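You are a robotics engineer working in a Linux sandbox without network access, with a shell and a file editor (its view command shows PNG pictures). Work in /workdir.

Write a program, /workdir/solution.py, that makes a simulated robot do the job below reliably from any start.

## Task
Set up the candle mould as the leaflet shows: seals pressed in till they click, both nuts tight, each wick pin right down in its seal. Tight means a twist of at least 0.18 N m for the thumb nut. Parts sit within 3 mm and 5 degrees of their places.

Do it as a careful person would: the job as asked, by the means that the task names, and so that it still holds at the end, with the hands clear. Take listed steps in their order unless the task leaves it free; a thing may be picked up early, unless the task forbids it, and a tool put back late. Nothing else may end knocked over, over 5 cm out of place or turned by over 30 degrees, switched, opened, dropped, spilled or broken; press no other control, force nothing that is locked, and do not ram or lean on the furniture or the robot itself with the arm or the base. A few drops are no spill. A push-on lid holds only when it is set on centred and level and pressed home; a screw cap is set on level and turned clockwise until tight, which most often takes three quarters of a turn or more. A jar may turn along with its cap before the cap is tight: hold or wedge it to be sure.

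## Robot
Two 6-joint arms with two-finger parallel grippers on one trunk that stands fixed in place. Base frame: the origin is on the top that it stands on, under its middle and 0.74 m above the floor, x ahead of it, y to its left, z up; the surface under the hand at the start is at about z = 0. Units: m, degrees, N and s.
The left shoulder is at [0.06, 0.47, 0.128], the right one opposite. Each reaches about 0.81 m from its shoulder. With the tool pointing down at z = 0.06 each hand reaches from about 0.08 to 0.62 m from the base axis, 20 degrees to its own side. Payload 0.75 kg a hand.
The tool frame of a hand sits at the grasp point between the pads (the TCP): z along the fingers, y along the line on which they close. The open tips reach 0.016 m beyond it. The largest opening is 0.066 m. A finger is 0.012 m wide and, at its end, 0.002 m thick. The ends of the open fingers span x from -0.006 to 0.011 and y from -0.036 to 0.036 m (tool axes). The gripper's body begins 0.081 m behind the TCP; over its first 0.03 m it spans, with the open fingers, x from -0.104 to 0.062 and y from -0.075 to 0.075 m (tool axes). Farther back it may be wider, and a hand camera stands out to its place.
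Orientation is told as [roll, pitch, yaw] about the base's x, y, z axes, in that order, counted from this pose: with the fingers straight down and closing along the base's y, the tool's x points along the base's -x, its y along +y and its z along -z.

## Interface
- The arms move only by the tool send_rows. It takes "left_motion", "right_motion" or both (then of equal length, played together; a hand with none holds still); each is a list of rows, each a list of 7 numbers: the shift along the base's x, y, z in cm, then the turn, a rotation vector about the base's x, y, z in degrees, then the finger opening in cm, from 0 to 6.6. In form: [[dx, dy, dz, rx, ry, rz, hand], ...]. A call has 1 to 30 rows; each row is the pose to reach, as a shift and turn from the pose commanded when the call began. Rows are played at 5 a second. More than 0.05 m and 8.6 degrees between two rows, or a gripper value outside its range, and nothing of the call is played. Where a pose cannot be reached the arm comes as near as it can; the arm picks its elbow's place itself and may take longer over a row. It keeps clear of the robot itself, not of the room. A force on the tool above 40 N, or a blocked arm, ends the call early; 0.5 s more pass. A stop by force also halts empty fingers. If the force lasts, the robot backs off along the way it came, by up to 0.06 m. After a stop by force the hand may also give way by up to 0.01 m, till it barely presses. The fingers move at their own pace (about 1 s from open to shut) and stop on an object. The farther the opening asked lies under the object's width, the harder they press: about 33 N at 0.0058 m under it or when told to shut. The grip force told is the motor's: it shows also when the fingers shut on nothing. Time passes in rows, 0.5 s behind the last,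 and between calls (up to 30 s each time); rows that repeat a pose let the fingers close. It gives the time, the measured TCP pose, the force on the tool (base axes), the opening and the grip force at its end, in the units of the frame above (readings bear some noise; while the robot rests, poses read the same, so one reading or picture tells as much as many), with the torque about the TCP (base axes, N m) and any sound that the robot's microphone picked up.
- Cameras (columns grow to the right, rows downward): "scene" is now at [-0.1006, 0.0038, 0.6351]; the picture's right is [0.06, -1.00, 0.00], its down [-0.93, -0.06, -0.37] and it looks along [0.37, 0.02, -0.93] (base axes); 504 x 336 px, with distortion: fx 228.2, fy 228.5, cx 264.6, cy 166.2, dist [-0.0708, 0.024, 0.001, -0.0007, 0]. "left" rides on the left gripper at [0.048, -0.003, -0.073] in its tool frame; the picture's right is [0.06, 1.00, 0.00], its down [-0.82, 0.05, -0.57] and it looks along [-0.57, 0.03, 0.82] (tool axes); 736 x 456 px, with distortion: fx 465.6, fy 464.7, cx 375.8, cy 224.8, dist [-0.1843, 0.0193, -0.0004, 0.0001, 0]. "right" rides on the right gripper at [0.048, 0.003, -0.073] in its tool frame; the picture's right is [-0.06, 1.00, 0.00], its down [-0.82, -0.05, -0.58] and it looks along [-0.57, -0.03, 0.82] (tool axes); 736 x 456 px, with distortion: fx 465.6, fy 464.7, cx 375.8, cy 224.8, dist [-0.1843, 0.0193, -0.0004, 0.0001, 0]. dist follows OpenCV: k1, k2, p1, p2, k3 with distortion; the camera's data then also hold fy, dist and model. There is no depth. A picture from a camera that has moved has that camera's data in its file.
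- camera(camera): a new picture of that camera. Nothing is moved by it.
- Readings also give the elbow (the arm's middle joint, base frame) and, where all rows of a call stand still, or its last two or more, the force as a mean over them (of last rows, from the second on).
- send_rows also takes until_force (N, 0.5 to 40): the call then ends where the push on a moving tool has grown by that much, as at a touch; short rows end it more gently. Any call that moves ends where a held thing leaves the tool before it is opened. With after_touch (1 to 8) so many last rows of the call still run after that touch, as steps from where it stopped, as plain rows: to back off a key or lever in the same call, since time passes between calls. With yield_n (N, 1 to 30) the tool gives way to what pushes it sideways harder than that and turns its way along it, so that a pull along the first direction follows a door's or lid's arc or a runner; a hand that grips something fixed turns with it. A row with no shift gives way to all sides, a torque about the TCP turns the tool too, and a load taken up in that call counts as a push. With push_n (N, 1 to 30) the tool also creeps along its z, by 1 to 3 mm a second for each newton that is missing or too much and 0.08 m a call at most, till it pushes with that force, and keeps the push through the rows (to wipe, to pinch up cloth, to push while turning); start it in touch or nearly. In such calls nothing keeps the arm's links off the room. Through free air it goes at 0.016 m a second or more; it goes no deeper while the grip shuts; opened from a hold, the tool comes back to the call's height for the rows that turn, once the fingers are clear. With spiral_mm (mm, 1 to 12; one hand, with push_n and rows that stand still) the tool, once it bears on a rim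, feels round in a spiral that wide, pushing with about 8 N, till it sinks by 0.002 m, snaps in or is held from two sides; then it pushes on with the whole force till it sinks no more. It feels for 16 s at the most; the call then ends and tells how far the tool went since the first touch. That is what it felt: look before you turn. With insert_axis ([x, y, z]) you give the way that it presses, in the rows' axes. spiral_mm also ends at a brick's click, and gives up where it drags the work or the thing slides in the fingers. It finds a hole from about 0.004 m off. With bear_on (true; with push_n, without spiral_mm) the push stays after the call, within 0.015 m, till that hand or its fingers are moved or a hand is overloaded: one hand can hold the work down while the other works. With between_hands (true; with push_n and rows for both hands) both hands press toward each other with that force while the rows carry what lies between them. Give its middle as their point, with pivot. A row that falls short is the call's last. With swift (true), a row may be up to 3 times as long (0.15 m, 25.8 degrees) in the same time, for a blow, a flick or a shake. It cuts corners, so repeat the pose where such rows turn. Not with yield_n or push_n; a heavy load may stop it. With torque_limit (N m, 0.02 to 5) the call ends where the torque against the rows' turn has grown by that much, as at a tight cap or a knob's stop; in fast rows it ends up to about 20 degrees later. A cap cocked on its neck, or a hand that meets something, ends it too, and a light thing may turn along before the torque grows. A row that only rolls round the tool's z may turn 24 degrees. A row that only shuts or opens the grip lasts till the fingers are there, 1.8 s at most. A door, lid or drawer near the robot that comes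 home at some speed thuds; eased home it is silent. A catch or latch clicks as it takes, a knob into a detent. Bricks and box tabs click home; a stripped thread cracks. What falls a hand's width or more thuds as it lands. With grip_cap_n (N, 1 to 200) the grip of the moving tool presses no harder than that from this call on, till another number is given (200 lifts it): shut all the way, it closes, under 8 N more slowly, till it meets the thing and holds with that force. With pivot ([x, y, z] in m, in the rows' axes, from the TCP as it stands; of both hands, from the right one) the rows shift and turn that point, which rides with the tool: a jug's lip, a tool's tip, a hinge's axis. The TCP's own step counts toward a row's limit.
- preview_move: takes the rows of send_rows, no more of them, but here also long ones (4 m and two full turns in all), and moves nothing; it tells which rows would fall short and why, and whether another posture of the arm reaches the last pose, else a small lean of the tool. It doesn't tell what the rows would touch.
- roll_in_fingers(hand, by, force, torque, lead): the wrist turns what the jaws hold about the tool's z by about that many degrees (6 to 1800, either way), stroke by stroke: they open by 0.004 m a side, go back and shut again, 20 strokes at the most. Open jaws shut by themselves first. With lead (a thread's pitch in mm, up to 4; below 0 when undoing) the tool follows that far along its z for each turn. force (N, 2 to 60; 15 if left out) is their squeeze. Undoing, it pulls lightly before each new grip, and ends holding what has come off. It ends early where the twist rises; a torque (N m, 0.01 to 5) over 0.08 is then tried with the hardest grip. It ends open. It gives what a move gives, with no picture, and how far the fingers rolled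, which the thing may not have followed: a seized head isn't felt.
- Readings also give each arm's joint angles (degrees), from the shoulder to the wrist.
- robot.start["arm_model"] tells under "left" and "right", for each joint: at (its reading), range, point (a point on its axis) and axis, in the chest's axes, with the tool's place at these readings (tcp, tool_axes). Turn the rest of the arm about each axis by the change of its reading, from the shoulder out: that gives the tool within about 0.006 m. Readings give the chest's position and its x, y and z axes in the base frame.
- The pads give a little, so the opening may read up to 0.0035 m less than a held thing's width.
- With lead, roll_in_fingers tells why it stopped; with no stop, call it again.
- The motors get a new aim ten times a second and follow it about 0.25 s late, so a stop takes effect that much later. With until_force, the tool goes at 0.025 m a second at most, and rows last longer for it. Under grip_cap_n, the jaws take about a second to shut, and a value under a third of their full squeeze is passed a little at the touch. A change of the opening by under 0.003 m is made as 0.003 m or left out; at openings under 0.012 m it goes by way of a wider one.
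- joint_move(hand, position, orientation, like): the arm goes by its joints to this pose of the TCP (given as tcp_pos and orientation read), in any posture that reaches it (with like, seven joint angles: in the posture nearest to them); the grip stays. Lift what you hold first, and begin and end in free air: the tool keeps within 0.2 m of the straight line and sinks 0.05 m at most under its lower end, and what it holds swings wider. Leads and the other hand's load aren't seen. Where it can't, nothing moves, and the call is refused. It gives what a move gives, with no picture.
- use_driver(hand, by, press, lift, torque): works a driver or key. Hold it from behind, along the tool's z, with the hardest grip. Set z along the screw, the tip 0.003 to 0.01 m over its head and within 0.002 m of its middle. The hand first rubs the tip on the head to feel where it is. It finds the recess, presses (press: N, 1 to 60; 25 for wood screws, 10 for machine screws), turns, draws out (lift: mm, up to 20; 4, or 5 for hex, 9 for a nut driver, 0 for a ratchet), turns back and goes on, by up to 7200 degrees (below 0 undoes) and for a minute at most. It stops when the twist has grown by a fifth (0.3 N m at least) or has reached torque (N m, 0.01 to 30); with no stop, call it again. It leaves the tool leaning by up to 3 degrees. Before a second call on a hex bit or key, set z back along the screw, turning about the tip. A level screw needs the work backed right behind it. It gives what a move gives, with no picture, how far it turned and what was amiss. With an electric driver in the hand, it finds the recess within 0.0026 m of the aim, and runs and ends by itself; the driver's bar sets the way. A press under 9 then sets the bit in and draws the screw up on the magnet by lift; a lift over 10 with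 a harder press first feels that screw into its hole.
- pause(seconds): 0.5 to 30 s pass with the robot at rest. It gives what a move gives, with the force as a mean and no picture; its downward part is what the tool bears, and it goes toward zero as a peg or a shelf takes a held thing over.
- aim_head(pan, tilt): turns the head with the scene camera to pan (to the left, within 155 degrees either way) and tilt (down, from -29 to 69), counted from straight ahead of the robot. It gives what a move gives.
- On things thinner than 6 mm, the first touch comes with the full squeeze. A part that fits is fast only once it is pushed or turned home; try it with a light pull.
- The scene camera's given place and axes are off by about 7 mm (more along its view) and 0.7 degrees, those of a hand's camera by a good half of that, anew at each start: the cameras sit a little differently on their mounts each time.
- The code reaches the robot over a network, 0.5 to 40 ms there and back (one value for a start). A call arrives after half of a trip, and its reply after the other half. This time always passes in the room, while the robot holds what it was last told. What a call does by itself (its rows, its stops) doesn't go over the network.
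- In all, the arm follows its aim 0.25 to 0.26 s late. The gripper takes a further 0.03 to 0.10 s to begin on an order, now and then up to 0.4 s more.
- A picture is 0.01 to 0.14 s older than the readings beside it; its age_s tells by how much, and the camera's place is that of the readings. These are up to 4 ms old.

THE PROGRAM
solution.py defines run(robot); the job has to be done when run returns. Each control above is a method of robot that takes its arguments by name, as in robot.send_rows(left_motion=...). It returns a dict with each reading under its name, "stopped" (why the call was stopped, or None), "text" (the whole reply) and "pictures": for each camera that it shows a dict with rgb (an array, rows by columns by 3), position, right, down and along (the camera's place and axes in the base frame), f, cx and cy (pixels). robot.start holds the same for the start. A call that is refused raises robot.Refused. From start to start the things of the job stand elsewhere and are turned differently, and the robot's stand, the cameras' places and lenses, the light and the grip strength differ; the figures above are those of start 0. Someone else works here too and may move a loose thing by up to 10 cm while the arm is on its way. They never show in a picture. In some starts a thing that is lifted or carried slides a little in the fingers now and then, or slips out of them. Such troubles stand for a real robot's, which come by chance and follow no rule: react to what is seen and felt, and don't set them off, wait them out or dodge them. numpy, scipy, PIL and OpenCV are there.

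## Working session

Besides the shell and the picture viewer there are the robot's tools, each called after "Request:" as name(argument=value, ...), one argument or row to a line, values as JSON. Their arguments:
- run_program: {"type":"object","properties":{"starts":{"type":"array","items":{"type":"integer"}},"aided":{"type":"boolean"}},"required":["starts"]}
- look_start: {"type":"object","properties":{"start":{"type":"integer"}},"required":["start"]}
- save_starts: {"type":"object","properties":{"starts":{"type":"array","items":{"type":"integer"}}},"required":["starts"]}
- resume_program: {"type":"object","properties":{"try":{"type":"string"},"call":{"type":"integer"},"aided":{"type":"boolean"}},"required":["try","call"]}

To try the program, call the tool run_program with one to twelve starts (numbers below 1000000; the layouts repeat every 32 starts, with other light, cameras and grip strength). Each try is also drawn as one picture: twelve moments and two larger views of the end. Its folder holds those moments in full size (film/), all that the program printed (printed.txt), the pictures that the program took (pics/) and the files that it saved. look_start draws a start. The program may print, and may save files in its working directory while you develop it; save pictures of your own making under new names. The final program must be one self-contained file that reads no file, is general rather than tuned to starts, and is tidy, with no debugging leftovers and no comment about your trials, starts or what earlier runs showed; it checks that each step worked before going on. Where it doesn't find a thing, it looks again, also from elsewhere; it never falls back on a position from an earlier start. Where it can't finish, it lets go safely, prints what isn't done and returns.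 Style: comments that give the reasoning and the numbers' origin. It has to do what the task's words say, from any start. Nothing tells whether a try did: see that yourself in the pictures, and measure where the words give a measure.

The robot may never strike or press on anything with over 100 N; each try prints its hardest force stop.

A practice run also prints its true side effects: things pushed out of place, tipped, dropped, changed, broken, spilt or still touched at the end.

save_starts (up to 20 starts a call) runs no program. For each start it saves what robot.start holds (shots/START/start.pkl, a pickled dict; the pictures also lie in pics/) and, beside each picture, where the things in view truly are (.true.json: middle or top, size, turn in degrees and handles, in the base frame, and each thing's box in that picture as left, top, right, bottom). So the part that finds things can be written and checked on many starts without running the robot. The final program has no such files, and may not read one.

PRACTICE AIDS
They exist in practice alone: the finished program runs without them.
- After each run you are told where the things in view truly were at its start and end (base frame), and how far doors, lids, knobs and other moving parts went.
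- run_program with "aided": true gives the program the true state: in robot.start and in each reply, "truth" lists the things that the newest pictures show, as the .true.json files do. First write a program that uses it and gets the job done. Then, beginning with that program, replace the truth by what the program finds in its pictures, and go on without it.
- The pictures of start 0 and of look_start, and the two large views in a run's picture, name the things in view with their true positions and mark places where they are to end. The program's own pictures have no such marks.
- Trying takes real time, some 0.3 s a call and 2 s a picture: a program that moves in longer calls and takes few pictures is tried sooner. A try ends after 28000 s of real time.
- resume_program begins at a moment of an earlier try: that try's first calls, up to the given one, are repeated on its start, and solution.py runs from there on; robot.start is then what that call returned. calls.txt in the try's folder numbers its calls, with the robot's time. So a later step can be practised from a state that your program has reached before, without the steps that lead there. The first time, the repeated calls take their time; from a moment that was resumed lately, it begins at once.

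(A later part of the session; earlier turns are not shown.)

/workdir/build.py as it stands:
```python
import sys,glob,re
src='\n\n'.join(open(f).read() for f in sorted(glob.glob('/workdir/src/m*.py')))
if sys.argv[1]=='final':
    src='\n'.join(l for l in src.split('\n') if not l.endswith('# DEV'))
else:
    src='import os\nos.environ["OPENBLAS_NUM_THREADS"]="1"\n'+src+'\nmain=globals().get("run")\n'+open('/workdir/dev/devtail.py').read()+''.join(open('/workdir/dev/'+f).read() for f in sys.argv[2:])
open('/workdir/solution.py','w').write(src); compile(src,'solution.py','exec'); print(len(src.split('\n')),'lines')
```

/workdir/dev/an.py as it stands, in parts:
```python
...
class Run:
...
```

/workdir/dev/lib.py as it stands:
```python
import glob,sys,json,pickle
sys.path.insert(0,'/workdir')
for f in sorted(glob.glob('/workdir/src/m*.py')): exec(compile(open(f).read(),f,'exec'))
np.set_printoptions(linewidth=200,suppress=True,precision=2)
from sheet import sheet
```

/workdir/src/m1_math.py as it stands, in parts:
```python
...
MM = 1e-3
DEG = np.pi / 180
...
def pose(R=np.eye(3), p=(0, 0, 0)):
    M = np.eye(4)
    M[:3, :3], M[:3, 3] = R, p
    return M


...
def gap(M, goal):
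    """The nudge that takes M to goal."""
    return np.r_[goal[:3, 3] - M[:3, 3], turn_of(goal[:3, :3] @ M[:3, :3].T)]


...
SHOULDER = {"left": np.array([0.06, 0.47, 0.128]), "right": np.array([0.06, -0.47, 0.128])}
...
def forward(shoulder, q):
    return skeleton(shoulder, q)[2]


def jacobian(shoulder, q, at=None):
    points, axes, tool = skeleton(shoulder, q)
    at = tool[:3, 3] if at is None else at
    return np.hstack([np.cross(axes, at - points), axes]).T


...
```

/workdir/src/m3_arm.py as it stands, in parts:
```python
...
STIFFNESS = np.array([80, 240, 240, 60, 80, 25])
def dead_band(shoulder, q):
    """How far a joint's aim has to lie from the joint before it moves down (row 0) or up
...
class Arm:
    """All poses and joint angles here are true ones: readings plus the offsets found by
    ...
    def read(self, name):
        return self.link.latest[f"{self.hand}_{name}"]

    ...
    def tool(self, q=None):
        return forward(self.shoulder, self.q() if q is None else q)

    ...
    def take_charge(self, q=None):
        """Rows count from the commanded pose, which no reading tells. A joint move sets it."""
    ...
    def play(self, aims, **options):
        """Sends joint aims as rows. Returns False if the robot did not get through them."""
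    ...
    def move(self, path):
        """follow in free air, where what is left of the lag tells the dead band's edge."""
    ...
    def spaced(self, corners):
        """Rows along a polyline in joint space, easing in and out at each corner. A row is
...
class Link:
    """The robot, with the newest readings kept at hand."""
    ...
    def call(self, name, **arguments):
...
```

```bash
cd /workdir/dev; python3 an.py 021_start3 0 420 find,gone 2>&1 | cut -c1-170 | head -150
```

```text
43 102s calibration l0.4/0.82 l0.4/0.86 l0.2/0.85 l0.5/0.88 l0.5/0.85 r0.5/0.83 r0.9/0.86 r0.5/0.86 r0.4/0.89 r0.4/0.83 [[0.1, 0.3, -0.4, 0.2, 0.0, -4.2], [0.4, -0.1, -0.
== 66 196s plan small seal cost 0.7 True left 30 [0.31 0.03 0.01]
69 213s measure small seal flip 0 sup 0.89 n 70 moved (-0.7 1.7 0.6|0.0 -0.0 0.0) err [-1.5  0.1  0.1] tilt 0.0/0
74 220s settle 3 (-0.1 -0.6 0.4|-0.0 -0.0 -0.2)
75 221s grip small seal short 4.7 F 34
78 229s grasp sup 0.69 n 55 (0.3 0.8 -1.0|-0.1 0.5 0.0) err [-1.4 -2.1  0.3] tilt 0.6/0
78 229s grasp sup 0.72 n 54 (-0.0 0.9 -0.6|0.1 2.4 -0.1) err [-1.3 -2.   0.1] tilt 2.5/0
78 229s local sup 0.61 n 44 (-0.4 -0.5 1.2|0.0 0.0 -0.3)
84 235s settle 5 (0.3 0.3 0.1|-0.1 0.1 -0.0)
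85 238s stage 0 (-1.1 -0.9 -1.0|-0.1 0.0 -0.4) [-1.4, 2.5, 22.3] snap
91 250s mould (-0.6 -0.7 0.5|0.0 0.0 -0.0) sup 0.75 n 200
91 250s seated small seal sup 0.92 n 46 (-0.1 -0.2 -1.8|-0.0 -0.0 -0.0)
== 99 250s plan medium seal cost 0.2 True left 10 [ 0.31 -0.02  0.01]
102 258s measure medium seal flip 0 sup 0.98 n 73 moved (0.1 0.0 0.7|-0.0 -0.0 0.0) err [-0.3 -0.2  0.2] tilt 0.0/0
109 267s settle 5 (-0.1 -0.2 0.2|-0.1 -0.1 0.0)
110 268s grip medium seal short 5.7 F 33
114 279s grasp sup 0.79 n 61 (0.9 0.9 -1.5|-0.3 -0.1 0.1) err [-1.2  0.9  0.1] tilt 0.3/1
114 279s grasp sup 0.77 n 60 (1.4 0.9 -1.8|-0.4 -1.3 0.2) err [-1.3  1.2  0.3] tilt 1.3/1
114 279s local sup 0.77 n 72 (0.1 0.2 0.7|0.0 -0.0 -0.1)
123 288s settle 8 (0.6 -1.4 -0.7|-0.1 -0.1 -0.2)
124 291s stage 0 (-0.7 0.7 -0.5|0.1 0.2 0.3) [0.7, -0.7, 23.1] snap
130 302s mould (-0.4 -0.2 0.5|0.1 -0.0 0.0) sup 0.65 n 195
130 302s seated medium seal sup 0.95 n 50 (-0.2 0.0 -1.3|-0.0 -0.0 -0.0)
== 134 302s plan large seal cost 0.5 True left 30 [ 0.31 -0.08  0.01]
137 312s measure large seal flip 0 sup 0.01 n 86 moved (8.0 -0.0 1.8|-0.0 -0.0 0.0) err [-58.    0.2   1.3] tilt 0.0/0
141 319s trouble the large seal was not where it had been seen
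== 143 319s plan large seal cost 0.4 True left 20 [ 0.31 -0.08  0.01]
145 324s measure large seal flip 0 sup 0.95 n 72 moved (-0.2 0.8 -0.2|-0.0 -0.0 0.0) err [-0.6  0.7 -0.7] tilt 0.0/0
149 329s settle 2 (0.2 0.6 0.0|-0.0 -0.2 0.1)
150 330s grip large seal short 5.8 F 30
153 338s grasp sup 0.86 n 69 (0.4 -0.5 -1.3|0.3 -0.4 -0.1) err [-0.2  1.3 -0.4] tilt 0.5/0
153 338s grasp sup 0.90 n 67 (0.7 -0.4 -1.3|0.6 -1.4 -0.2) err [-0.2  1.4 -0.5] tilt 1.4/0
153 338s local sup 0.83 n 38 (0.7 0.7 0.2|0.0 -0.0 -0.3)
162 347s settle 8 (1.0 -1.7 2.7|-0.3 -0.0 -0.1)
163 350s stage 0 (-0.5 0.5 -0.6|-0.2 -0.1 -0.2) [6.5, -14.0, 22.9] snap
169 362s mould (0.2 -0.3 -0.7|0.1 -0.0 0.4) sup 0.65 n 177
169 362s seated large seal sup 0.96 n 53 (-0.2 0.2 -0.6|-0.0 -0.0 0.0)
== 175 362s plan small tube cost 0.2 True right 20 [0.31 0.03 0.03]
177 367s measure small tube flip 0 sup 0.71 n 75 moved (-2.2 1.1 -2.2|0.0 -0.0 -0.0) err [-0.4  1.  -2.7] tilt 0.0/0
185 376s settle 6 (0.0 0.4 0.5|0.3 -0.2 0.1)
186 377s grip small tube short 1.4 F 33
189 382s grasp sup 0.79 n 78 (-0.0 -1.4 -0.5|-0.0 -0.2 0.0) err [-0.5  0.5 -2. ] tilt 0.2/0
189 382s grasp sup 0.75 n 78 (-0.1 -1.3 -0.4|0.2 -0.4 -0.1) err [-0.4  0.6 -2.1] tilt 0.2/0
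189 382s local sup 0.83 n 25 (1.0 -0.1 0.1|-0.0 -0.0 0.1)
194 386s settle 3 (-0.2 0.2 -0.9|-0.1 -0.0 0.0)
195 388s stage 4 (0.1 -0.5 0.3|-0.1 -0.0 0.1) [1.2, 1.3, 4.4] 
196 390s stage 0 (0.3 -0.9 -2.2|-0.3 0.1 0.0) [-0.4, -2.0, 10.2] 
201 397s mould (0.3 -0.4 -0.4|0.1 0.0 0.1) sup 0.66 n 216
201 397s seated small tube sup 0.88 n 35 (-0.5 -0.5 -0.7|0.1 -0.1 0.0)
== 205 397s plan medium tube cost 0.1 True left 10 [ 0.31 -0.02  0.03]
208 405s measure medium tube flip 0 sup 0.78 n 91 moved (1.3 0.8 -1.2|0.0 -0.0 -0.0) err [ 0.5  0.3 -1.7] tilt 0.0/0
211 410s settle 1 (0.2 0.4 -0.1|0.0 -0.1 0.1)
212 411s grip medium tube short 1.1 F 33
216 420s grasp sup 0.75 n 87 (0.7 -0.0 -0.3|-0.1 -0.2 0.0) err [ 0.1  0.6 -2.4] tilt 0.2/0
216 420s grasp sup 0.75 n 84 (0.7 0.0 -0.3|-0.1 -0.1 0.0) err [ 0.1  0.6 -2.4] tilt 0.1/0
216 420s local sup 0.86 n 35 (0.7 -0.0 -0.2|0.0 -0.0 -0.2)
225 429s settle 8 (0.5 -1.7 1.4|-0.1 -0.0 -0.1)
226 430s stage 4 (0.7 -1.0 3.0|-0.2 -0.1 -0.0) [1.0, 0.9, 5.6] 
227 432s stage 0 (-0.2 0.1 -2.4|0.4 0.1 -0.2) [4.4, -6.1, 14.1] 
233 444s mould (0.4 -0.4 -1.5|0.1 0.0 0.4) sup 0.63 n 184
233 444s seated medium tube sup 0.93 n 43 (-1.2 0.3 0.9|0.0 -0.2 -0.0)
== 235 444s plan large tube cost 0.4 True left 20 [ 0.31 -0.08  0.03]
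238 451s measure large tube flip 0 sup 0.77 n 107 moved (0.7 0.6 -1.5|0.0 -0.0 -0.0) err [-0.2 -0.2 -2. ] tilt 0.0/0
240 455s settle 0 (-0.1 -0.6 -0.8|-0.2 -0.4 -0.4)
241 456s grip large tube short 1.6 F 33
245 465s grasp sup 0.72 n 99 (0.5 1.1 -0.4|-0.1 0.3 0.1) err [-0.6  0.2 -2.7] tilt 0.3/0
245 465s grasp sup 0.73 n 97 (0.5 1.1 -0.3|-0.2 0.3 0.1) err [-0.6  0.2 -2.8] tilt 0.3/0
245 465s local sup 0.51 n 18 (0.3 -1.8 0.2|0.0 -0.0 -0.2)
255 474s settle 8 (2.3 -2.0 3.1|-0.4 -0.3 0.1)
256 475s stage 4 (0.5 0.1 -0.6|0.2 0.1 -0.1) [-1.1, 1.0, 3.9] 
257 478s stage 0 (0.3 0.3 -3.1|0.3 0.1 0.1) [-1.9, 5.5, 8.5] 
263 490s mould (0.2 -0.1 -1.1|0.1 -0.0 0.0) sup 0.59 n 168
263 490s seated large tube sup 0.91 n 51 (-1.5 0.6 0.9|-0.1 -0.3 0.0)
== 265 490s plan pan cost 2.2 True right 20 [ 0.31 -0.03  0.1 ]
267 494s measure pan flip 0 sup 0.83 n 186 moved (1.3 0.8 -1.4|-0.0 -0.0 -0.4) err [-1.6  1.3 -1.4] tilt 0.0/0
267 494s measure pan flip 3 sup 0.50 n 187 moved (3.1 -2.8 -1.2|0.0 -0.0 179.5) err [ 0.1 -2.3 -1.2] tilt 0.0/0
273 502s settle 4 (0.1 -0.6 -0.9|-0.2 0.1 -0.0)
274 504s grip pan short 0.2 F 33
277 510s grasp sup 0.86 n 158 (-0.9 -0.3 0.3|0.3 -0.0 -0.5) err [-0.8 -0.  -2. ] tilt 0.4/1
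277 510s grasp sup 0.86 n 160 (-0.9 -0.3 0.3|0.3 -0.0 -0.5) err [-0.8 -0.  -2. ] tilt 0.4/1
277 510s local sup 0.00 n 0 (0.0 0.0 0.0|-0.0 -0.0 -0.0)
286 518s settle 7 (0.1 0.2 -0.2|0.0 0.0 -0.1)
287 519s stage 43 (-0.3 -0.4 -0.1|0.1 0.1 -0.5) [1.6, 1.8, 3.6] 
288 522s stage 21 (-0.1 -0.2 -2.5|-0.1 -0.1 -0.5) [3.2, 4.1, 2.9] 
289 525s stage 0 (0.5 0.0 -1.3|0.0 0.0 -0.2) [-1.3, -1.6, 6.2] 
294 533s mould (-0.3 0.9 0.5|0.0 -0.0 -0.5) sup 0.48 n 71
294 533s seated pan sup 0.92 n 76 (-1.1 -0.1 -0.8|-0.1 -0.2 0.0)
== 296 533s plan bridge cost 0.9 True right 0 [ 0.31 -0.03  0.12]
298 538s measure bridge flip 0 sup 0.94 n 98 moved (-1.7 -0.7 -2.1|-0.0 -0.0 -0.0) err [-2.  -0.2 -2.1] tilt 0.0/0
298 538s measure bridge flip 3 sup 0.75 n 97 moved (-1.4 -2.0 -1.2|0.0 -0.0 180.0) err [-1.7 -1.5 -1.2] tilt 0.0/0
304 545s settle 4 (0.4 0.2 0.2|0.0 0.2 -0.0)
305 546s grip bridge short 0.6 F 33
308 553s grasp sup 0.96 n 74 (0.2 0.3 -0.7|0.3 0.1 -0.0) err [-0.5  0.7 -1.9] tilt 0.8/1
308 553s grasp sup 0.96 n 74 (0.2 0.3 -0.8|0.4 0.1 -0.0) err [-0.5  0.7 -1.8] tilt 0.9/1
308 553s local sup 0.99 n 19 (-0.2 -1.3 -0.8|-0.0 0.0 0.1)
318 562s settle 8 (0.6 -0.6 -1.1|-0.1 0.1 -0.2)
319 564s stage 21 (-0.0 0.1 -1.4|-0.1 0.1 -0.1) [11.9, 20.9, 3.1] 
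320 567s stage 0 (-0.3 -0.2 -1.8|-0.2 0.1 -0.1) [-7.3, -12.9, 6.2] 
325 574s mould (0.0 -1.3 -0.3|0.1 0.0 0.1) sup 0.64 n 145
325 574s seated bridge sup 0.52 n 77 (0.5 -0.3 -1.3|-0.1 0.0 -0.1)
== 331 574s plan nut cost 1.3 True right 0 [ 0.31 -0.13  0.15]
333 583s measure nut flip 0 sup 0.86 n 75 moved (-1.5 -2.2 -0.4|-0.0 -0.0 0.0) err [-1.8 -1.4 -0.5] tilt 0.0/0
335 587s settle 0 (-0.3 0.1 -0.3|0.1 0.0 -0.1)
336 588s grip nut short 1.2 F 33
339 593s grasp sup 0.73 n 55 (0.3 -0.0 -0.2|-0.1 0.4 -0.0) err [-2.1 -0.7 -0.6] tilt 0.4/0
339 593s grasp sup 0.74 n 55 (0.5 0.0 -0.5|0.2 1.9 -0.0) err [-2.2 -0.8 -0.3] tilt 1.8/0
339 593s local sup 0.74 n 65 (-0.2 2.0 -0.4|-0.0 -0.0 -0.2)
348 602s settle 8 (-0.1 -0.0 0.6|0.2 -0.1 -0.0)
349 604s stage 0 (0.8 1.1 2.9|0.2 -0.1 0.1) [1.4, 1.4, 14.1] 
353 609s settle 1 (0.0 0.2 -1.0|-0.1 0.2 -0.1)
360 625s mould (0.5 0.8 -1.0|0.1 0.1 -0.2) sup 0.67 n 226
360 625s seated nut sup 0.27 n 75 (-0.2 0.2 -15.8|0.0 0.0 0.0)
363 632s mould (-0.4 0.1 -1.4|0.1 0.1 0.1) sup 0.54 n 219
363 632s seated nut sup 0.28 n 43 (-0.4 -0.0 -14.5|0.0 -0.0 0.0)
409 765s trouble not found: nut
```

```bash
cd /workdir/dev; cat > s2.py <<'E'
from an import *
np.set_printoptions(linewidth=250,suppress=True,precision=2,floatmode='fixed',sign=' ')
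r=Run(sys.argv[1]); lo,hi=map(int,sys.argv[2:4])
for n in r.notes:
    if n[1]=='follow' and lo<=n[0]<=hi:
        hand,before,path,heading,after,lag,learnt,free=n[2:]
        sh=pose(p=SHOULDER[hand]); b=dead_band(sh,after)+learnt
        print(n[0],hand[0],len(path),'want',(path[-1]-before)/DEG,'miss',(path[-1]-after)/DEG,'lag',lag/DEG,'mm',gap(forward(sh,after),forward(sh,path[-1]))[:3]/MM)
print('band',b/DEG,'q',after/DEG, 'learnt',learnt/DEG)
E
python3 s2.py 021_start3 246 256; python3 s2.py 021_start3 154 163;  python3 s2.py 021_start3 309 319; python3 s2.py 021_start3 340 349
```

```text
247 l 2 want [ 0.20 -0.12  1.76 -0.30 -1.83  0.40] miss [ 0.24 -0.20  0.67 -0.31 -0.66  0.45] lag [ 0.16 -2.31  0.28 -0.43 -0.71  0.47] mm [ 1.34  0.82 -1.39]
248 l 1 want [ 0.19  0.05  0.18 -0.18 -0.21  0.33] miss [ 0.13  0.10 -1.03 -0.12  0.83  0.06] lag [ 0.12 -0.23 -1.26 -0.23  0.62  0.20] mm [ 1.26 -0.54  4.57]
249 l 1 want [ 0.17 -0.15 -0.52 -0.25  0.38  0.19] miss [ 0.11 -0.09  0.71  0.11 -0.39 -0.09] lag [ 0.12 -2.24 -0.46 -0.04 -0.20  0.06] mm [ 0.83  1.74 -3.19]
250 l 1 want [ 0.11 -0.09  0.71  0.11 -0.39 -0.10] miss [ 0.12  0.03  0.23 -0.03  0.01  0.32] lag [ 0.17 -2.14 -0.25 -0.03  0.00  0.08] mm [ 0.73  1.24 -1.80]
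251 l 1 want [ 0.11  0.07  0.15  0.00  0.07  0.29] miss [ 0.11  0.11 -0.95 -0.12  0.33  0.24] lag [ 0.16 -0.20 -1.36 -0.15  0.42  0.37] mm [ 1.73 -1.80  4.56]
252 l 1 want [ 0.13  0.07 -0.86 -0.15  0.26  0.28] miss [ 0.09 -0.09  0.03  0.15 -0.45 -0.29] lag [ 0.13 -0.37 -0.96  0.03 -0.28 -0.10] mm [ 1.93 -0.64  1.22]
253 l 1 want [ 0.10 -0.04 -0.06  0.11 -0.37 -0.26] miss [ 0.12  0.10 -0.02 -0.04 -0.31  0.11] lag [ 0.18 -2.07 -1.00 -0.05 -0.31 -0.05] mm [ 1.49 -0.50 -0.61]
254 l 1 want [ 0.10  0.05  0.08  0.01 -0.40  0.07] miss [ 0.11  0.08 -0.63 -0.04  0.09  0.05] lag [ 0.18 -0.23 -1.29 -0.09  0.01  0.17] mm [ 1.82 -1.35  3.14]
255 l 1 want [ 0.12  0.09 -0.65 -0.06  0.11  0.06] miss [ 0.10  0.11 -0.68  0.06  0.09 -0.00] lag [ 0.17 -0.18 -1.67 -0.02  0.15  0.13] mm [ 2.04 -1.44  3.11]
256 l 4 want [ 0.10  0.38  1.13 -0.02 -1.99  0.18] miss [-0.06 -0.28  0.43  0.05 -0.43 -0.10] lag [ 0.03 -0.54 -0.38  0.03 -0.49  0.03] mm [-0.46 -0.09  0.62]
band [[-0.18 -2.15 -1.16 -0.07 -0.06 -0.14]
 [ 0.09 -0.26 -0.81 -0.02  0.06  0.13]] q [-64.19  39.77  55.85  -4.85  65.04  13.97] learnt [[-0.04 -0.03 -0.24  0.07  0.17 -0.04]
 [-0.05  0.03 -0.73 -0.08 -0.03  0.03]]
154 l 3 want [ 0.20  0.79  0.43  0.32 -1.13  0.63] miss [ 0.19 -0.03 -0.28  0.18  0.06  0.41] lag [ 0.09 -0.36 -0.26  0.20 -0.29  0.10] mm [ 2.71  0.07  1.92]
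155 l 1 want [ 0.19 -0.03 -0.28  0.18  0.06  0.41] miss [ 0.19  0.08 -0.11 -0.07  0.00  0.48] lag [ 0.09 -2.09 -1.10 -0.00  0.14  0.27] mm [ 1.81  0.37 -0.08]
156 l 1 want [ 0.17  0.02  0.00 -0.03 -0.12  0.44] miss [ 0.16  0.01  0.17  0.02 -0.19  0.15] lag [ 0.06 -2.08 -0.84  0.02 -0.52  0.06] mm [ 1.57  0.89 -0.98]
157 l 1 want [ 0.17  0.05  0.09  0.01 -0.09  0.16] miss [ 0.12  0.03 -0.85 -0.19  0.86  0.20] lag [ 0.02 -0.31 -0.90 -0.17  0.48  0.15] mm [ 0.89 -0.62  4.05]
158 l 1 want [ 0.13  0.04 -0.86 -0.22  0.88  0.23] miss [ 0.14 -0.26 -0.12 -0.33  0.26  0.24] lag [ 0.07 -0.60 -1.14 -0.36  0.40  0.24] mm [ 0.40  0.09  3.32]
159 l 1 want [ 0.14 -0.25 -0.13 -0.33  0.26  0.24] miss [ 0.11  0.02  0.17  0.01 -0.26  0.21] lag [ 0.04 -2.13 -0.87 -0.10 -0.06  0.20] mm [ 1.21  0.46 -0.98]
160 l 1 want [ 0.11  0.05  0.10  0.03 -0.19  0.18] miss [ 0.04  0.09 -1.08 -0.04  1.13  0.12] lag [ 0.00 -0.32 -1.34  0.01  0.96  0.17] mm [ 0.52 -0.85  4.55]
161 l 1 want [ 0.05  0.05 -1.00 -0.06  1.05  0.14] miss [ 0.06  0.12 -0.70 -0.12  0.36  0.13] lag [ 0.03 -0.26 -1.70 -0.23  0.50  0.21] mm [ 1.00 -1.49  2.72]
162 l 1 want [ 0.06  0.13 -0.71 -0.12  0.37  0.13] miss [ 0.08  0.06 -0.57 -0.18  0.20  0.18] lag [ 0.05 -0.29 -1.74 -0.32  0.43  0.26] mm [ 1.01 -1.52  2.72]
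163 l 7 want [ 0.08  0.40 -0.02 -0.26 -0.68  0.32] miss [ 0.00  0.24 -0.60  0.12  0.50 -0.30] lag [-0.04  2.20  0.25  0.50  1.49 -0.18] mm [ 0.51 -0.54  0.62]
band [[-0.20 -2.14 -1.32 -0.19  0.09 -0.02]
 [-0.03 -0.34 -0.51  0.04  0.28  0.12]] q [-63.41  42.47  61.30  -8.00  57.60  24.27] learnt [[-0.06  0.00 -0.42 -0.03  0.31  0.08]
 [-0.17 -0.04 -0.43 -0.00  0.18  0.02]]
310 r 4 want [-0.43  0.73  2.45  0.27 -2.43 -0.40] miss [ 0.07  0.22 -0.20  0.11  0.03  0.20] lag [-0.06 -0.13 -0.42  0.26 -0.13  0.05] mm [-0.52  1.14 -0.83]
311 r 1 want [ 0.07  0.11 -0.01  0.10 -0.14  0.20] miss [ 0.05 -0.10  0.01  0.12 -0.18  0.17] lag [ 0.04 -0.40 -0.41  0.30 -0.33  0.17] mm [-0.47  0.85  0.85]
312 r 1 want [ 0.05 -0.02 -0.12  0.12 -0.06  0.17] miss [ 0.07 -0.13  0.32 -0.05  0.08  0.18] lag [ 0.08 -0.52 -0.68  0.13 -0.12  0.23] mm [-1.02 -0.98 -0.57]
313 r 1 want [ 0.06 -0.02  0.12 -0.05  0.25  0.18] miss [ 0.03  0.00 -0.56 -0.02  0.10  0.15] lag [ 0.04 -0.52 -0.83 -0.02  0.34  0.19] mm [ 0.50  1.26  2.87]
314 r 1 want [ 0.03 -0.07 -0.42 -0.02 -0.02  0.15] miss [ 0.06 -0.09  0.35  0.04 -0.49  0.16] lag [ 0.08 -1.99 -0.56  0.04 -0.23  0.24] mm [-0.31  0.83 -1.00]
315 r 1 want [ 0.06 -0.00  0.19  0.04 -0.35  0.16] miss [ 0.08 -0.05  0.32 -0.01 -0.35  0.18] lag [ 0.11 -1.97 -0.09  0.15 -0.53  0.26] mm [-0.47  0.50 -1.22]
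316 r 1 want [ 0.08 -0.01  0.25 -0.01 -0.29  0.18] miss [ 0.05  0.06  0.13 -0.03 -0.02  0.16] lag [ 0.09 -1.87 -0.19  0.13 -0.19  0.24] mm [-0.45 -0.08 -1.20]
317 r 1 want [ 0.05  0.01  0.21 -0.03 -0.09  0.16] miss [ 0.05  0.05  0.17 -0.03 -0.08  0.15] lag [ 0.09 -1.82 -0.12  0.10 -0.26  0.24] mm [-0.37 -0.01 -1.32]
318 r 1 want [ 0.05  0.03  0.21 -0.03 -0.11  0.15] miss [-0.12  0.11  0.01  0.06  0.06  0.09] lag [-0.08 -1.71 -0.24  0.16 -0.13  0.18] mm [ 0.71 -0.54 -1.04]
319 r 5 want [-0.12 -0.14  2.75  0.05 -2.48  0.09] miss [-0.00 -0.13 -0.05 -0.01  0.04 -0.09] lag [-0.12 -2.05 -0.30  0.15 -0.13  0.02] mm [ 0.01 -0.10  1.38]
band [[-0.12 -1.91 -0.83 -0.01 -0.17 -0.10]
 [ 0.02 -0.32 -0.25  0.16  0.26  0.11]] q [ 60.24  30.69  56.86   0.25  92.19 -29.90] learnt [[ 0.02  0.01  0.04  0.08  0.00 -0.00]
 [-0.12 -0.07 -0.17  0.05  0.11  0.01]]
340 r 3 want [-0.05 -0.07  2.55 -0.14 -2.87 -0.02] miss [-0.03 -0.04  0.59  0.14 -0.63  0.06] lag [-0.16 -1.74  0.43  0.11 -0.81 -0.03] mm [-0.28  0.03 -2.75]
341 r 1 want [-0.02  0.08  0.38  0.11 -0.39  0.08] miss [ 0.24 -0.11 -0.32 -0.09  0.31  0.09] lag [ 0.12 -0.31 -0.34  0.01 -0.02  0.20] mm [-1.17  0.97  2.52]
342 r 1 want [ 0.21 -0.13 -0.25 -0.02  0.22  0.05] miss [ 0.18 -0.01  0.05 -0.02 -0.10  0.01] lag [ 0.18 -1.72 -0.85 -0.02  0.18  0.11] mm [-0.94  0.87 -0.22]
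343 r 1 want [ 0.18 -0.02  0.05 -0.03 -0.10  0.01] miss [ 0.13  0.25 -0.25 -0.04  0.33 -0.02] lag [ 0.17 -1.47 -0.35 -0.03  0.08  0.08] mm [-0.64  0.56 -0.52]
344 r 1 want [ 0.13  0.05  0.02 -0.04  0.00 -0.02] miss [ 0.13  0.01  0.03 -0.04 -0.06 -0.03] lag [ 0.20 -0.22 -0.32 -0.03  0.02  0.06] mm [-0.62  0.56 -0.20]
345 r 1 want [ 0.13  0.03 -0.00 -0.04 -0.02 -0.03] miss [ 0.12  0.04 -0.05 -0.04  0.02 -0.04] lag [ 0.19 -0.18 -0.37 -0.03  0.04  0.02] mm [-0.51  0.57 -0.02]
346 r 1 want [ 0.12  0.03 -0.03 -0.04  0.00 -0.04] miss [ 0.09 -0.29  0.22 -0.03 -0.14 -0.08] lag [ 0.16 -0.51 -0.66 -0.03 -0.09 -0.17] mm [-0.81 -0.24  0.98]
347 r 1 want [ 0.09 -0.08 -0.07 -0.04  0.22 -0.07] miss [ 0.06  0.09  0.10  0.07 -0.22  0.07] lag [ 0.15 -1.62 -0.73  0.07  0.03 -0.04] mm [-0.24  0.78 -1.17]
348 r 1 want [ 0.07  0.03  0.16  0.04 -0.30  0.08] miss [-0.02 -0.10  0.03  0.04 -0.03  0.01] lag [ 0.09 -0.33 -0.13  0.11 -0.20  0.11] mm [-0.08 -0.07  0.63]
349 r 5 want [-0.01  0.01  1.42  0.04 -1.61  0.01] miss [-0.01 -0.06  0.64  0.03 -0.37  0.06] lag [ 0.08  0.00  0.71  0.10 -0.55  0.17] mm [-0.79 -1.09 -2.94]
band [[-0.12 -1.69 -0.81  0.02 -0.18 -0.09]
 [ 0.10 -0.25 -0.15  0.07  0.20  0.11]] q [53.79 12.68 83.31 -0.05 82.94 -0.49] learnt [[ 0.02 -0.13  0.06  0.12 -0.01  0.01]
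 [-0.04 -0.09 -0.07 -0.03  0.05  0.01]]
```

```bash
cd /workdir/dev; cat > s3.py <<'E'
from an import *
np.set_printoptions(linewidth=250,suppress=True,precision=2,floatmode='fixed',sign=' ')
r=Run(sys.argv[1]); lo,hi=map(int,sys.argv[2:4])
for n in r.notes:
    if n[1]=='follow' and lo<=n[0]<=hi:
        hand,before,path,heading,after,lag,learnt,free=n[2:]
        sh=pose(p=SHOULDER[hand]); e=r.log[n[0]]; R=e[2]
        tau=-jacobian(sh,after).T@np.r_[R[hand+'_force'],R[hand+'_torque']]
        rows=np.array(e[1][hand+'_motion'])
        print(n[0],'%.1f'%R['time'],len(rows),'moved',(after-before)/DEG,'lag',lag/DEG,'tau/K',tau/STIFFNESS/DEG,rows[-1,:6])
print(r.log[hi][2])
E
python3 s3.py 021_start3 245 256; python3 s3.py 021_start3 154 163
```

```text
247 466.4 3 moved [-0.04  0.08  1.08  0.01 -1.17 -0.05] lag [ 0.16 -2.31  0.28 -0.43 -0.71  0.47] tau/K [-0.65  0.11  1.23 -0.19  3.20 -0.09] [ 0.06  0.00  0.83 -1.90 -0.68  0.13]
248 467.4 2 moved [ 0.06 -0.06  1.21 -0.07 -1.04  0.27] lag [ 0.12 -0.23 -1.26 -0.23  0.62  0.20] tau/K [ 0.40  0.17  0.10  0.17  0.02  0.06] [ 0.06 -0.01 -1.95  1.83  0.73 -0.01]
249 468.3 2 moved [ 0.07 -0.06 -1.23 -0.35  0.77  0.28] lag [ 0.12 -2.24 -0.46 -0.04 -0.20  0.06] tau/K [ 0.10 -0.33  0.42  0.06  1.50  0.04] [ 0.09 -0.12  2.48 -2.37 -1.01 -0.04]
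250 469.2 2 moved [-0.02 -0.12  0.48  0.14 -0.40 -0.42] lag [ 0.17 -2.14 -0.25 -0.03  0.00  0.08] tau/K [ 0.08  0.12  1.19  0.26  3.18  0.04] [-0.00  0.18 -0.41  0.46  0.23  0.41]
251 470.1 2 moved [-0.00 -0.04  1.09  0.12 -0.26  0.05] lag [ 0.16 -0.20 -1.36 -0.15  0.42  0.37] tau/K [ 0.03  0.07  0.15  0.10  0.34  0.07] [-0.03  0.02 -2.01  1.87  0.76 -0.34]
252 471.1 2 moved [ 0.04  0.16 -0.89 -0.30  0.71  0.56] lag [ 0.13 -0.37 -0.96  0.03 -0.28 -0.10] tau/K [ 0.21 -0.39 -0.92 -0.17 -2.06 -0.13] [ 0.05 -0.16  0.33 -0.49 -0.14 -0.07]
253 472.0 2 moved [-0.01 -0.14 -0.05  0.15 -0.06 -0.37] lag [ 0.18 -2.07 -1.00 -0.05 -0.31 -0.05] tau/K [-0.03 -0.99 -0.45  0.01  0.24  0.09] [ 0.07 -0.01  2.00 -1.82 -0.82  0.34]
254 472.9 2 moved [-0.02 -0.03  0.72  0.05 -0.50  0.02] lag [ 0.18 -0.23 -1.29 -0.09  0.01  0.17] tau/K [-0.02  0.50  0.74  0.08  1.27  0.00] [-0.05  0.06 -2.16  1.89  0.80 -0.23]
255 473.8 2 moved [ 0.02 -0.02  0.04 -0.11  0.02  0.07] lag [ 0.17 -0.18 -1.67 -0.02  0.15  0.13] tau/K [ 0.44 -0.35 -0.71 -0.08 -1.53 -0.20] [ 0.02 -0.07  0.18 -0.17 -0.04 -0.03]
256 475.4 5 moved [ 0.16  0.66  0.69 -0.07 -1.55  0.29] lag [ 0.03 -0.54 -0.38  0.03 -0.49  0.03] tau/K [ 0.29  0.45  0.16 -0.01 -0.32 -0.15] [ 0.04  0.02 -1.33  0.10 -0.01  0.04]
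{'stopped': None, 'time': 475.4, 'left_tcp_pos': [0.306, -0.0786, 0.1038], 'left_orientation': [1.2, -19.8, -81.4], 'left_force': [-1.1, 1.0, 3.9], 'left_torque': [0.47, 0.05, -0.05], 'left_opening': 0.0464, 'left_grip_force': 32.8, 'left_joint angles': [64.3, 39.5, 0.0, 56.2, 5.0, 65.1, -18.3], 'left_elbow': [0.1618, 0.2571, 0.322], 'right_tcp_pos': [0.2979, -0.4682, 0.3219], 'right_orientation': [2.6, 0.7, 1.3], 'right_force': [1.8, 0.2, 1.1], 'right_torque': [-0.06, -0.03, -0.03], 'right_opening': 0.0656, 'right_grip_force': 0.1, 'right_joint angles': [-1.7, -19.8, 0.0, 92.1, 2.6, 108.5, -2.2], 'right_elbow': [0.0149, -0.4688, 0.4309], "left joints allow a turn about the tool's z of": [150.0, -190.0], 'chest position': [0.0, 0.0001, 0.1278], 'chest axes': [[1.0, 0.0, 0.0], [0.0, 1.0, 0.0], [0.0, 0.0, 1.0]], 'head pan, tilt': [-0.1, 58.1], 'truth': [{'name': 'small mould tube', 'centre': [0.305, 0.026, 0.069], 'size': [0.032, 0.032, 0.075], 'yaw': 24.0, 'tilt': 0, 'foot_top_z': [0.031, 0.106]}, {'name': 'medium mould tube', 'centre': [0.305, -0.023, 0.069], 'size': [0.04, 0.04, 0.075], 'yaw': -137.0, 'tilt': 0, 'foot_top_z': [0.031, 0.106]}, {'name': 'large mould tube', 'centre': [0.305, -0.08, 0.075], 'size': [0.048, 0.048, 0.075], 'yaw': 91.0, 'tilt': 0, 'foot_top_z': [0.038, 0.113]}, {'name': 'pouring pan', 'centre': [0.093, -0.201, 0.011], 'size': [0.222, 0.058, 0.022], 'yaw': -63.0, 'tilt': 0, 'foot_top_z': [0.0, 0.022]}, {'name': 'wick bridge', 'centre': [0.332, -0.279, 0.008], 'size': [0.222, 0.018, 0.016], 'yaw': -75.0, 'tilt': 0, 'foot_top_z': [0.0, 0.016]}, {'name': 'wick pin', 'centre': [0.436, 0.284, 0.072], 'size': [0.014, 0.014, 0.133], 'yaw': -90.0, 'tilt': 1, 'foot_top_z': [0.005, 0.138]}, {'name': 'wick pin', 'centre': [0.436, 0.194, 0.072], 'size': [0.014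, 0.014, 0.133], 'yaw': -90.0, 'tilt': 1, 'foot_top_z': [0.005, 0.138]}, {'name': 'small seal', 'centre': [0.305, 0.026, 0.029], 'size': [0.034, 0.034, 0.027], 'yaw': -27.0, 'tilt': 0, 'foot_top_z': [0.015, 0.042]}, {'name': 'medium seal', 'centre': [0.305, -0.023, 0.029], 'size': [0.042, 0.042, 0.027], 'yaw': -108.0, 'tilt': 0, 'foot_top_z': [0.015, 0.042]}, {'name': 'large seal', 'centre': [0.305, -0.08, 0.029], 'size': [0.05, 0.05, 0.027], 'yaw': 102.0, 'tilt': 0, 'foot_top_z': [0.015, 0.042]}, {'name': 'thumb nut', 'centre': [0.432, -0.175, 0.008], 'size': [0.028, 0.028, 0.016], 'yaw': 72.0, 'tilt': 0, 'foot_top_z': [0.0, 0.016]}, {'name': 'thumb nut', 'centre': [0.407, -0.365, 0.008], 'size': [0.028, 0.028, 0.016], 'yaw': -162.0, 'tilt': 0, 'foot_top_z': [0.0, 0.016]}, {'name': 'mould base', 'centre': [0.305, -0.03, 0.076], 'size': [0.23, 0.08, 0.152], 'yaw': -90.0, 'tilt': 0, 'foot_top_z': [0.0, 0.152]}, {'name': 'grooved post', 'centre': [0.255, -0.561, 0.055], 'size': [0.016, 0.016, 0.1], 'yaw': 90.0, 'tilt': 0, 'foot_top_z': [0.005, 0.105]}, {'name': 'grooved post', 'centre': [0.255, -0.607, 0.055], 'size': [0.016, 0.016, 0.1], 'yaw': 90.0, 'tilt': 0, 'foot_top_z': [0.005, 0.105]}, {'name': 'amber pane', 'centre': [0.385, -0.56, 0.044], 'size': [0.071, 0.003, 0.078], 'yaw': 0.0, 'tilt': 2, 'foot_top_z': [0.005, 0.083]}], 'pictures': {}}
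154 339.8 4 moved [ 0.01  0.82  0.71  0.15 -1.19  0.22] lag [ 0.09 -0.36 -0.26  0.20 -0.29  0.10] tau/K [-0.22  0.31  0.10  0.09 -0.10  0.21] [ 0.29  0.05 -1.14  0.43 -0.39 -0.17]
155 340.7 2 moved [-0.00 -0.11 -0.17  0.24  0.06 -0.07] lag [ 0.09 -2.09 -1.10 -0.00  0.14  0.27] tau/K [ 0.08 -0.42  0.41  0.06  1.41  0.00] [ 0.20 -0.39  2.51 -2.09 -1.11 -0.17]
156 341.6 2 moved [ 0.01  0.01 -0.17 -0.05  0.07  0.30] lag [ 0.06 -2.08 -0.84  0.02 -0.52  0.06] tau/K [-0.06 -0.81 -0.55 -0.18 -0.57 -0.05] [ 0.06 -0.14  0.00 -0.43 -0.24 -0.01]
157 342.5 2 moved [ 0.04  0.02  0.93  0.20 -0.95 -0.05] lag [ 0.02 -0.31 -0.90 -0.17  0.48  0.15] tau/K [-0.14  0.67  0.63  0.17  0.69  0.08] [-0.24  0.50 -2.45  2.43  1.17 -0.05]
158 343.4 2 moved [-0.00  0.30 -0.74  0.11  0.62 -0.01] lag [ 0.07 -0.60 -1.14 -0.36  0.40  0.24] tau/K [ 0.05  0.13  0.09 -0.08 -0.06 -0.14] [ 0.11 -0.22  0.54 -0.43 -0.13 -0.09]
159 344.4 2 moved [ 0.02 -0.27 -0.30 -0.34  0.52  0.03] lag [ 0.04 -2.13 -0.87 -0.10 -0.06  0.20] tau/K [-0.36 -0.53  0.27 -0.25  1.36 -0.09] [ 0.05 -0.15  1.92 -1.62 -0.71  0.01]
160 345.5 2 moved [ 0.06 -0.04  1.18  0.07 -1.32  0.06] lag [ 0.00 -0.32 -1.34  0.01  0.96  0.17] tau/K [-0.20 -0.37 -0.46 -0.07 -0.55  0.09] [-0.09  0.37 -2.29  2.04  0.79  0.00]
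161 346.4 2 moved [-0.01 -0.07 -0.30  0.06  0.69  0.01] lag [ 0.03 -0.26 -1.70 -0.23  0.50  0.21] tau/K [-0.04 -0.63 -1.11 -0.13 -1.93  0.06] [ 0.06 -0.21  0.41 -0.48 -0.05 -0.03]
162 347.3 2 moved [-0.01  0.06 -0.14  0.07  0.16 -0.05] lag [ 0.05 -0.29 -1.74 -0.32  0.43  0.26] tau/K [ 0.06 -0.27 -0.70 -0.19 -1.41 -0.04] [ 0.01 -0.04  0.07 -0.06  0.00 -0.01]
163 349.7 9 moved [ 0.08  0.16  0.58 -0.38 -1.17  0.63] lag [-0.04  2.20  0.25  0.50  1.49 -0.18] tau/K [-0.01  3.50  2.82  0.53  2.88 -0.15] [-0.56  1.41 -4.35  4.77  1.82 -0.28]
{'stopped': None, 'time': 349.7, 'left_tcp_pos': [0.306, -0.0784, 0.0506], 'left_orientation': [1.7, -19.9, -89.1], 'left_force': [6.5, -14.0, 22.9], 'left_mean force': [5.6, -12.08, 22.6], 'left_torque': [0.34, 0.04, -0.07], 'left_opening': 0.042, 'left_grip_force': 33.1, 'left_joint angles': [63.5, 42.2, 0.0, 61.7, 8.2, 57.7, -28.6], 'left_elbow': [0.169, 0.2501, 0.31], 'right_tcp_pos': [0.2976, -0.4682, 0.3193], 'right_orientation': [2.7, 0.3, 1.4], 'right_force': [1.1, 0.4, 0.5], 'right_mean force': [1.73, -0.09, 0.37], 'right_torque': [-0.03, -0.06, 0.0], 'right_opening': 0.066, 'right_grip_force': 0.2, 'right_joint angles': [-1.8, -20.2, 0.0, 93.0, 2.8, 107.6, -2.4], 'right_elbow': [0.0119, -0.4691, 0.4301], "left joints allow a turn about the tool's z of": [140.0, -200.0], 'chest position': [0.0, 0.0001, 0.1278], 'chest axes': [[1.0, 0.0, 0.0002], [0.0, 1.0, -0.0001], [-0.0002, 0.0001, 1.0]], 'head pan, tilt': [-0.1, 58.1], 'heard': 'snap', 'truth': [{'name': 'small mould tube', 'centre': [0.186, -0.037, 0.038], 'size': [0.032, 0.032, 0.075], 'yaw': 42.0, 'tilt': 0, 'foot_top_z': [0.0, 0.075]}, {'name': 'medium mould tube', 'centre': [0.362, 0.322, 0.038], 'size': [0.04, 0.04, 0.075], 'yaw': -71.0, 'tilt': 0, 'foot_top_z': [0.0, 0.075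]}, {'name': 'large mould tube', 'centre': [0.504, 0.338, 0.038], 'size': [0.048, 0.048, 0.075], 'yaw': -180.0, 'tilt': 0, 'foot_top_z': [0.0, 0.075]}, {'name': 'pouring pan', 'centre': [0.093, -0.201, 0.011], 'size': [0.222, 0.058, 0.022], 'yaw': -63.0, 'tilt': 0, 'foot_top_z': [0.0, 0.022]}, {'name': 'wick bridge', 'centre': [0.332, -0.279, 0.008], 'size': [0.222, 0.018, 0.016], 'yaw': -75.0, 'tilt': 0, 'foot_top_z': [0.0, 0.016]}, {'name': 'wick pin', 'centre': [0.436, 0.284, 0.072], 'size': [0.014, 0.014, 0.133], 'yaw': -90.0, 'tilt': 1, 'foot_top_z': [0.005, 0.138]}, {'name': 'wick pin', 'centre': [0.436, 0.24, 0.072], 'size': [0.014, 0.014, 0.133], 'yaw': -90.0, 'tilt': 1, 'foot_top_z': [0.005, 0.138]}, {'name': 'wick pin', 'centre': [0.436, 0.194, 0.072], 'size': [0.014, 0.014, 0.133], 'yaw': -90.0, 'tilt': 1, 'foot_top_z': [0.005, 0.138]}, {'name': 'small seal', 'centre': [0.305, 0.026, 0.029], 'size': [0.034, 0.034, 0.027], 'yaw': -27.0, 'tilt': 0, 'foot_top_z': [0.015, 0.042]}, {'name': 'medium seal', 'centre': [0.305, -0.023, 0.029], 'size': [0.042, 0.042, 0.027], 'yaw': -108.0, 'tilt': 0, 'foot_top_z': [0.015, 0.042]}, {'name': 'large seal', 'centre': [0.305, -0.08, 0.029], 'size': [0.05, 0.05, 0.027], 'yaw': 102.0, 'tilt': 0, 'foot_top_z': [0.015, 0.042]}, {'name': 'thumb nut', 'centre': [0.432, -0.175, 0.008], 'size': [0.028, 0.028, 0.016], 'yaw': 72.0, 'tilt': 0, 'foot_top_z': [0.0, 0.016]}, {'name': 'thumb nut', 'centre': [0.407, -0.365, 0.008], 'size': [0.028, 0.028, 0.016], 'yaw': -162.0, 'tilt': 0, 'foot_top_z': [0.0, 0.016]}, {'name': 'mould base', 'centre': [0.305, -0.03, 0.076], 'size': [0.23, 0.08, 0.152], 'yaw': -90.0, 'tilt': 0, 'foot_top_z': [0.0, 0.152]}, {'name': 'grooved post', 'centre': [0.255, -0.561, 0.055], 'size': [0.016, 0.016, 0.1], 'yaw':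 90.0, 'tilt': 0, 'foot_top_z': [0.005, 0.105]}, {'name': 'grooved post', 'centre': [0.255, -0.607, 0.055], 'size': [0.016, 0.016, 0.1], 'yaw': 90.0, 'tilt': 0, 'foot_top_z': [0.005, 0.105]}], 'pictures': {}}
```

```bash
cd /workdir/dev; cat > x1.py <<'E'

def main(robot):
    link=Link(robot); arm=Arm(link,'left')
    arm.take_charge()
    q=np.array([-20,30,50,-5,85,14.])*DEG
    arm.move(arm.spaced([arm.q(),q])); print(arm.tool()[:3,3])
    def show(t): print('%-8s %.1f'%(t,link.latest['time']),'q',((arm.q()-q)/DEG).round(2),'lag',(arm.lag()/DEG).round(2),arm.read('force'))
    link.call('pause',seconds=2); show('rest')
    def step(name,d,n=1,after='pause',m=3):
        a=arm.aim.copy(); d=np.array(d)*DEG
        arm.play([a+d*(k+1)/n for k in range(n)]+[a+d]); show(name)
        for _ in range(m):
            if after=='pause': link.call('pause',seconds=.5)
            else: arm.play([arm.aim]*2)
            show('  '+after)
    step('sh-1.7',(0,-1.7,0,0,0,0))
    step('sh+1.7',(0,1.7,0,0,0,0))
    step('sh-1.7',(0,-1.7,0,0,0,0),after='rows')
    step('sh+1.7',(0,1.7,0,0,0,0),after='rows')
    step('sh-1.7x6',(0,-1.7,0,0,0,0),6,m=1)
    step('sh+1.7x6',(0,1.7,0,0,0,0),6,m=1)
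    step('wr+.5',(0,0,0,0,.5,0),m=1); step('wr+.5',(0,0,0,0,.5,0),m=1);step('wr-.5',(0,0,0,0,-.5,0),m=1); step('wr-.5',(0,0,0,0,-.5,0),m=1)
    step('el+1',(0,0,1,0,0,0),m=1); step('el+1',(0,0,1,0,0,0),m=1);step('el-1',(0,0,-1,0,0,0),m=1); step('el-1',(0,0,-1,0,0,0),m=1)
    step('rad',(0,1,-2,0,1,0),m=2); step('rad',(0,1,-2,0,1,0),m=2)
E
cd ..; python3 build.py dev x1.py
```

```text
2087 lines
```

Request:
run_program(
  starts=[3],
)

```text
start 3: the program ran to its end; ended at 49 s after 45 calls; force stops 0; side effects: none; picture: runs/022_start3/film.png
truly, at the start (base frame, m): small mould tube middle [0.186, -0.037, 0.038], turned 42.0 degrees; medium mould tube middle [0.362, 0.322, 0.038], turned -71.0 degrees; large mould tube middle [0.504, 0.338, 0.038], turned -180.0 degrees; pouring pan middle [0.093, -0.201, 0.011], turned -63.0 degrees; wick bridge middle [0.332, -0.279, 0.008], turned -75.0 degrees; wick pin middle [0.436, 0.284, 0.072], turned -90.0 degrees; wick pin middle [0.436, 0.24, 0.072], turned -90.0 degrees; wick pin middle [0.436, 0.194, 0.072], turned -90.0 degrees; small seal middle [0.366, 0.173, 0.014], turned -88.0 degrees; medium seal middle [0.278, 0.397, 0.014], turned 4.0 degrees; large seal middle [0.257, 0.154, 0.014], turned 137.0 degrees; thumb nut middle [0.432, -0.175, 0.008], turned 72.0 degrees; thumb nut middle [0.407, -0.365, 0.008], turned -162.0 degrees; mould base middle [0.305, -0.03, 0.076], turned -90.0 degrees; mould leaflet middle [0.604, 0.032, 0.133], turned -89.0 degrees
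truly, at the end (base frame, m): small mould tube middle [0.186, -0.037, 0.038], turned 42.0 degrees; medium mould tube middle [0.362, 0.322, 0.038], turned -71.0 degrees; large mould tube middle [0.504, 0.338, 0.038], turned -180.0 degrees; pouring pan middle [0.093, -0.201, 0.011], turned -63.0 degrees; wick bridge middle [0.332, -0.279, 0.008], turned -75.0 degrees; wick pin middle [0.436, 0.284, 0.072], turned -90.0 degrees; wick pin middle [0.436, 0.24, 0.072], turned -90.0 degrees; wick pin middle [0.436, 0.194, 0.072], turned -90.0 degrees; small seal middle [0.366, 0.173, 0.014], turned -88.0 degrees; medium seal middle [0.278, 0.397, 0.014], turned 4.0 degrees; large seal middle [0.257, 0.154, 0.014], turned 137.0 degrees; thumb nut middle [0.432, -0.175, 0.008], turned 72.0 degrees; thumb nut middle [0.407, -0.365, 0.008], turned -162.0 degrees; mould base middle [0.305, -0.03, 0.076], turned -90.0 degrees; mould leaflet middle [0.604, 0.032, 0.133], turned -89.0 degrees
0.13 -0.1  -0.05] lag [-0.03 -0.47 -0.86 -0.02  0.38  0.15] [-6.5, 1.8, -2.4]
  pause  29.1 q [ 0.18  0.21 -0.04 -0.13  0.33 -0.05] lag [-0.04 -0.46 -0.86 -0.01 -0.04  0.15] [-16.6, 5.4, -7.7]
wr+.5    30.1 q [ 0.18  0.21 -0.01 -0.13  0.3  -0.05] lag [-0.04 -0.46 -0.89 -0.01  0.48  0.15] [7.2, -2.4, 4.9]
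  pause  31.1 q [ 0.18  0.2   0.02 -0.13  0.28 -0.05] lag [-0.04 -0.45 -0.91 -0.01  0.5   0.15] [5.9, -1.5, 5.0]
wr-.5    32.0 q [ 0.16  0.34 -0.41 -0.12  0.56 -0.1 ] lag [-0.02 -0.59 -0.49 -0.02 -0.28  0.2 ] [-19.2, 6.1, -8.2]
  pause  33.0 q [ 0.16  0.4  -0.53 -0.12  0.63 -0.09] lag [-0.02 -0.65 -0.37 -0.02 -0.34  0.19] [-18.2, 7.3, -8.3]
wr-.5    33.9 q [ 0.17  0.4  -0.52 -0.13  0.22 -0.08] lag [-0.03 -0.64 -0.37 -0.02 -0.43  0.18] [-6.5, 1.0, 0.4]
  pause  35.0 q [ 0.13  0.44 -0.59 -0.02  0.22 -0.13] lag [ 0.01 -0.68 -0.3  -0.13 -0.43  0.23] [-2.8, 1.2, 0.7]
el+1     35.9 q [ 0.14  0.37  0.22 -0.03 -0.11 -0.06] lag [ 0.   -0.62 -0.11 -0.12 -0.1   0.16] [6.4, -2.0, 6.3]
  pause  36.9 q [ 0.13  0.46  0.12  0.    0.   -0.08] lag [ 0.01 -0.7  -0.01 -0.15 -0.22  0.18] [6.3, -1.9, 6.0]
el+1     37.8 q [ 0.17  0.47  0.86 -0.04 -0.03  0.01] lag [-0.03 -0.72  0.24 -0.11 -0.19  0.09] [5.2, -0.2, 5.1]
  pause  38.8 q [ 0.16  0.48  0.92 -0.01 -0.    0.  ] lag [-0.02 -0.73  0.18 -0.13 -0.21  0.1 ] [4.2, -1.9, 4.6]
el-1     39.8 q [ 0.17  0.47  0.62 -0.09  0.02 -0.  ] lag [-0.03 -0.72 -0.52 -0.06 -0.23  0.1 ] [-16.5, 6.3, -6.5]
  pause  40.8 q [ 0.16  0.52  0.5  -0.08  0.09 -0.01] lag [-0.02 -0.77 -0.4  -0.06 -0.3   0.11] [-15.1, 5.0, -7.7]
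el-1     41.7 q [ 0.17  0.53 -0.36 -0.18  0.14 -0.05] lag [-0.03 -0.78 -0.54  0.03 -0.35  0.15] [-15.3, 4.4, -7.2]
  pause  42.7 q [ 0.19  0.49 -0.32 -0.2   0.04 -0.03] lag [-0.05 -0.74 -0.58  0.06 -0.25  0.13] [-14.7, 5.5, -6.9]
rad      43.6 q [ 0.18  1.22 -2.15 -0.17  0.93 -0.03] lag [-0.04 -0.46 -0.74  0.03 -0.15  0.13] [-19.4, 5.5, -9.0]
  pause  44.6 q [ 0.19  1.25 -2.23 -0.17  0.98 -0.03] lag [-0.05 -0.5  -0.66  0.03 -0.19  0.13] [-17.7, 7.2, -7.7]
  pause  45.6 q [ 0.19  1.28 -2.28 -0.17  1.   -0.03] lag [-0.05 -0.53 -0.61  0.03 -0.21  0.13] [-17.6, 5.8, -7.4]
rad      46.6 q [ 0.14  2.35 -4.46 -0.11  1.99 -0.09] lag [-0.   -0.6  -0.43 -0.04 -0.21  0.19] [-19.3, 7.3, -9.2]
  pause  47.6 q [ 0.15  2.39 -4.55 -0.11  2.04 -0.09] lag [-0.01 -0.64 -0.35 -0.04 -0.25  0.19] [-18.4, 6.4, -7.8]
  pause  48.6 q [ 0.15  2.4  -4.58 -0.11  2.06 -0.09] lag [-0.01 -0.64 -0.31 -0.04 -0.28  0.19] [-18.1, 6.7, -7.5]
real 44 cpu 1 calls 46
```

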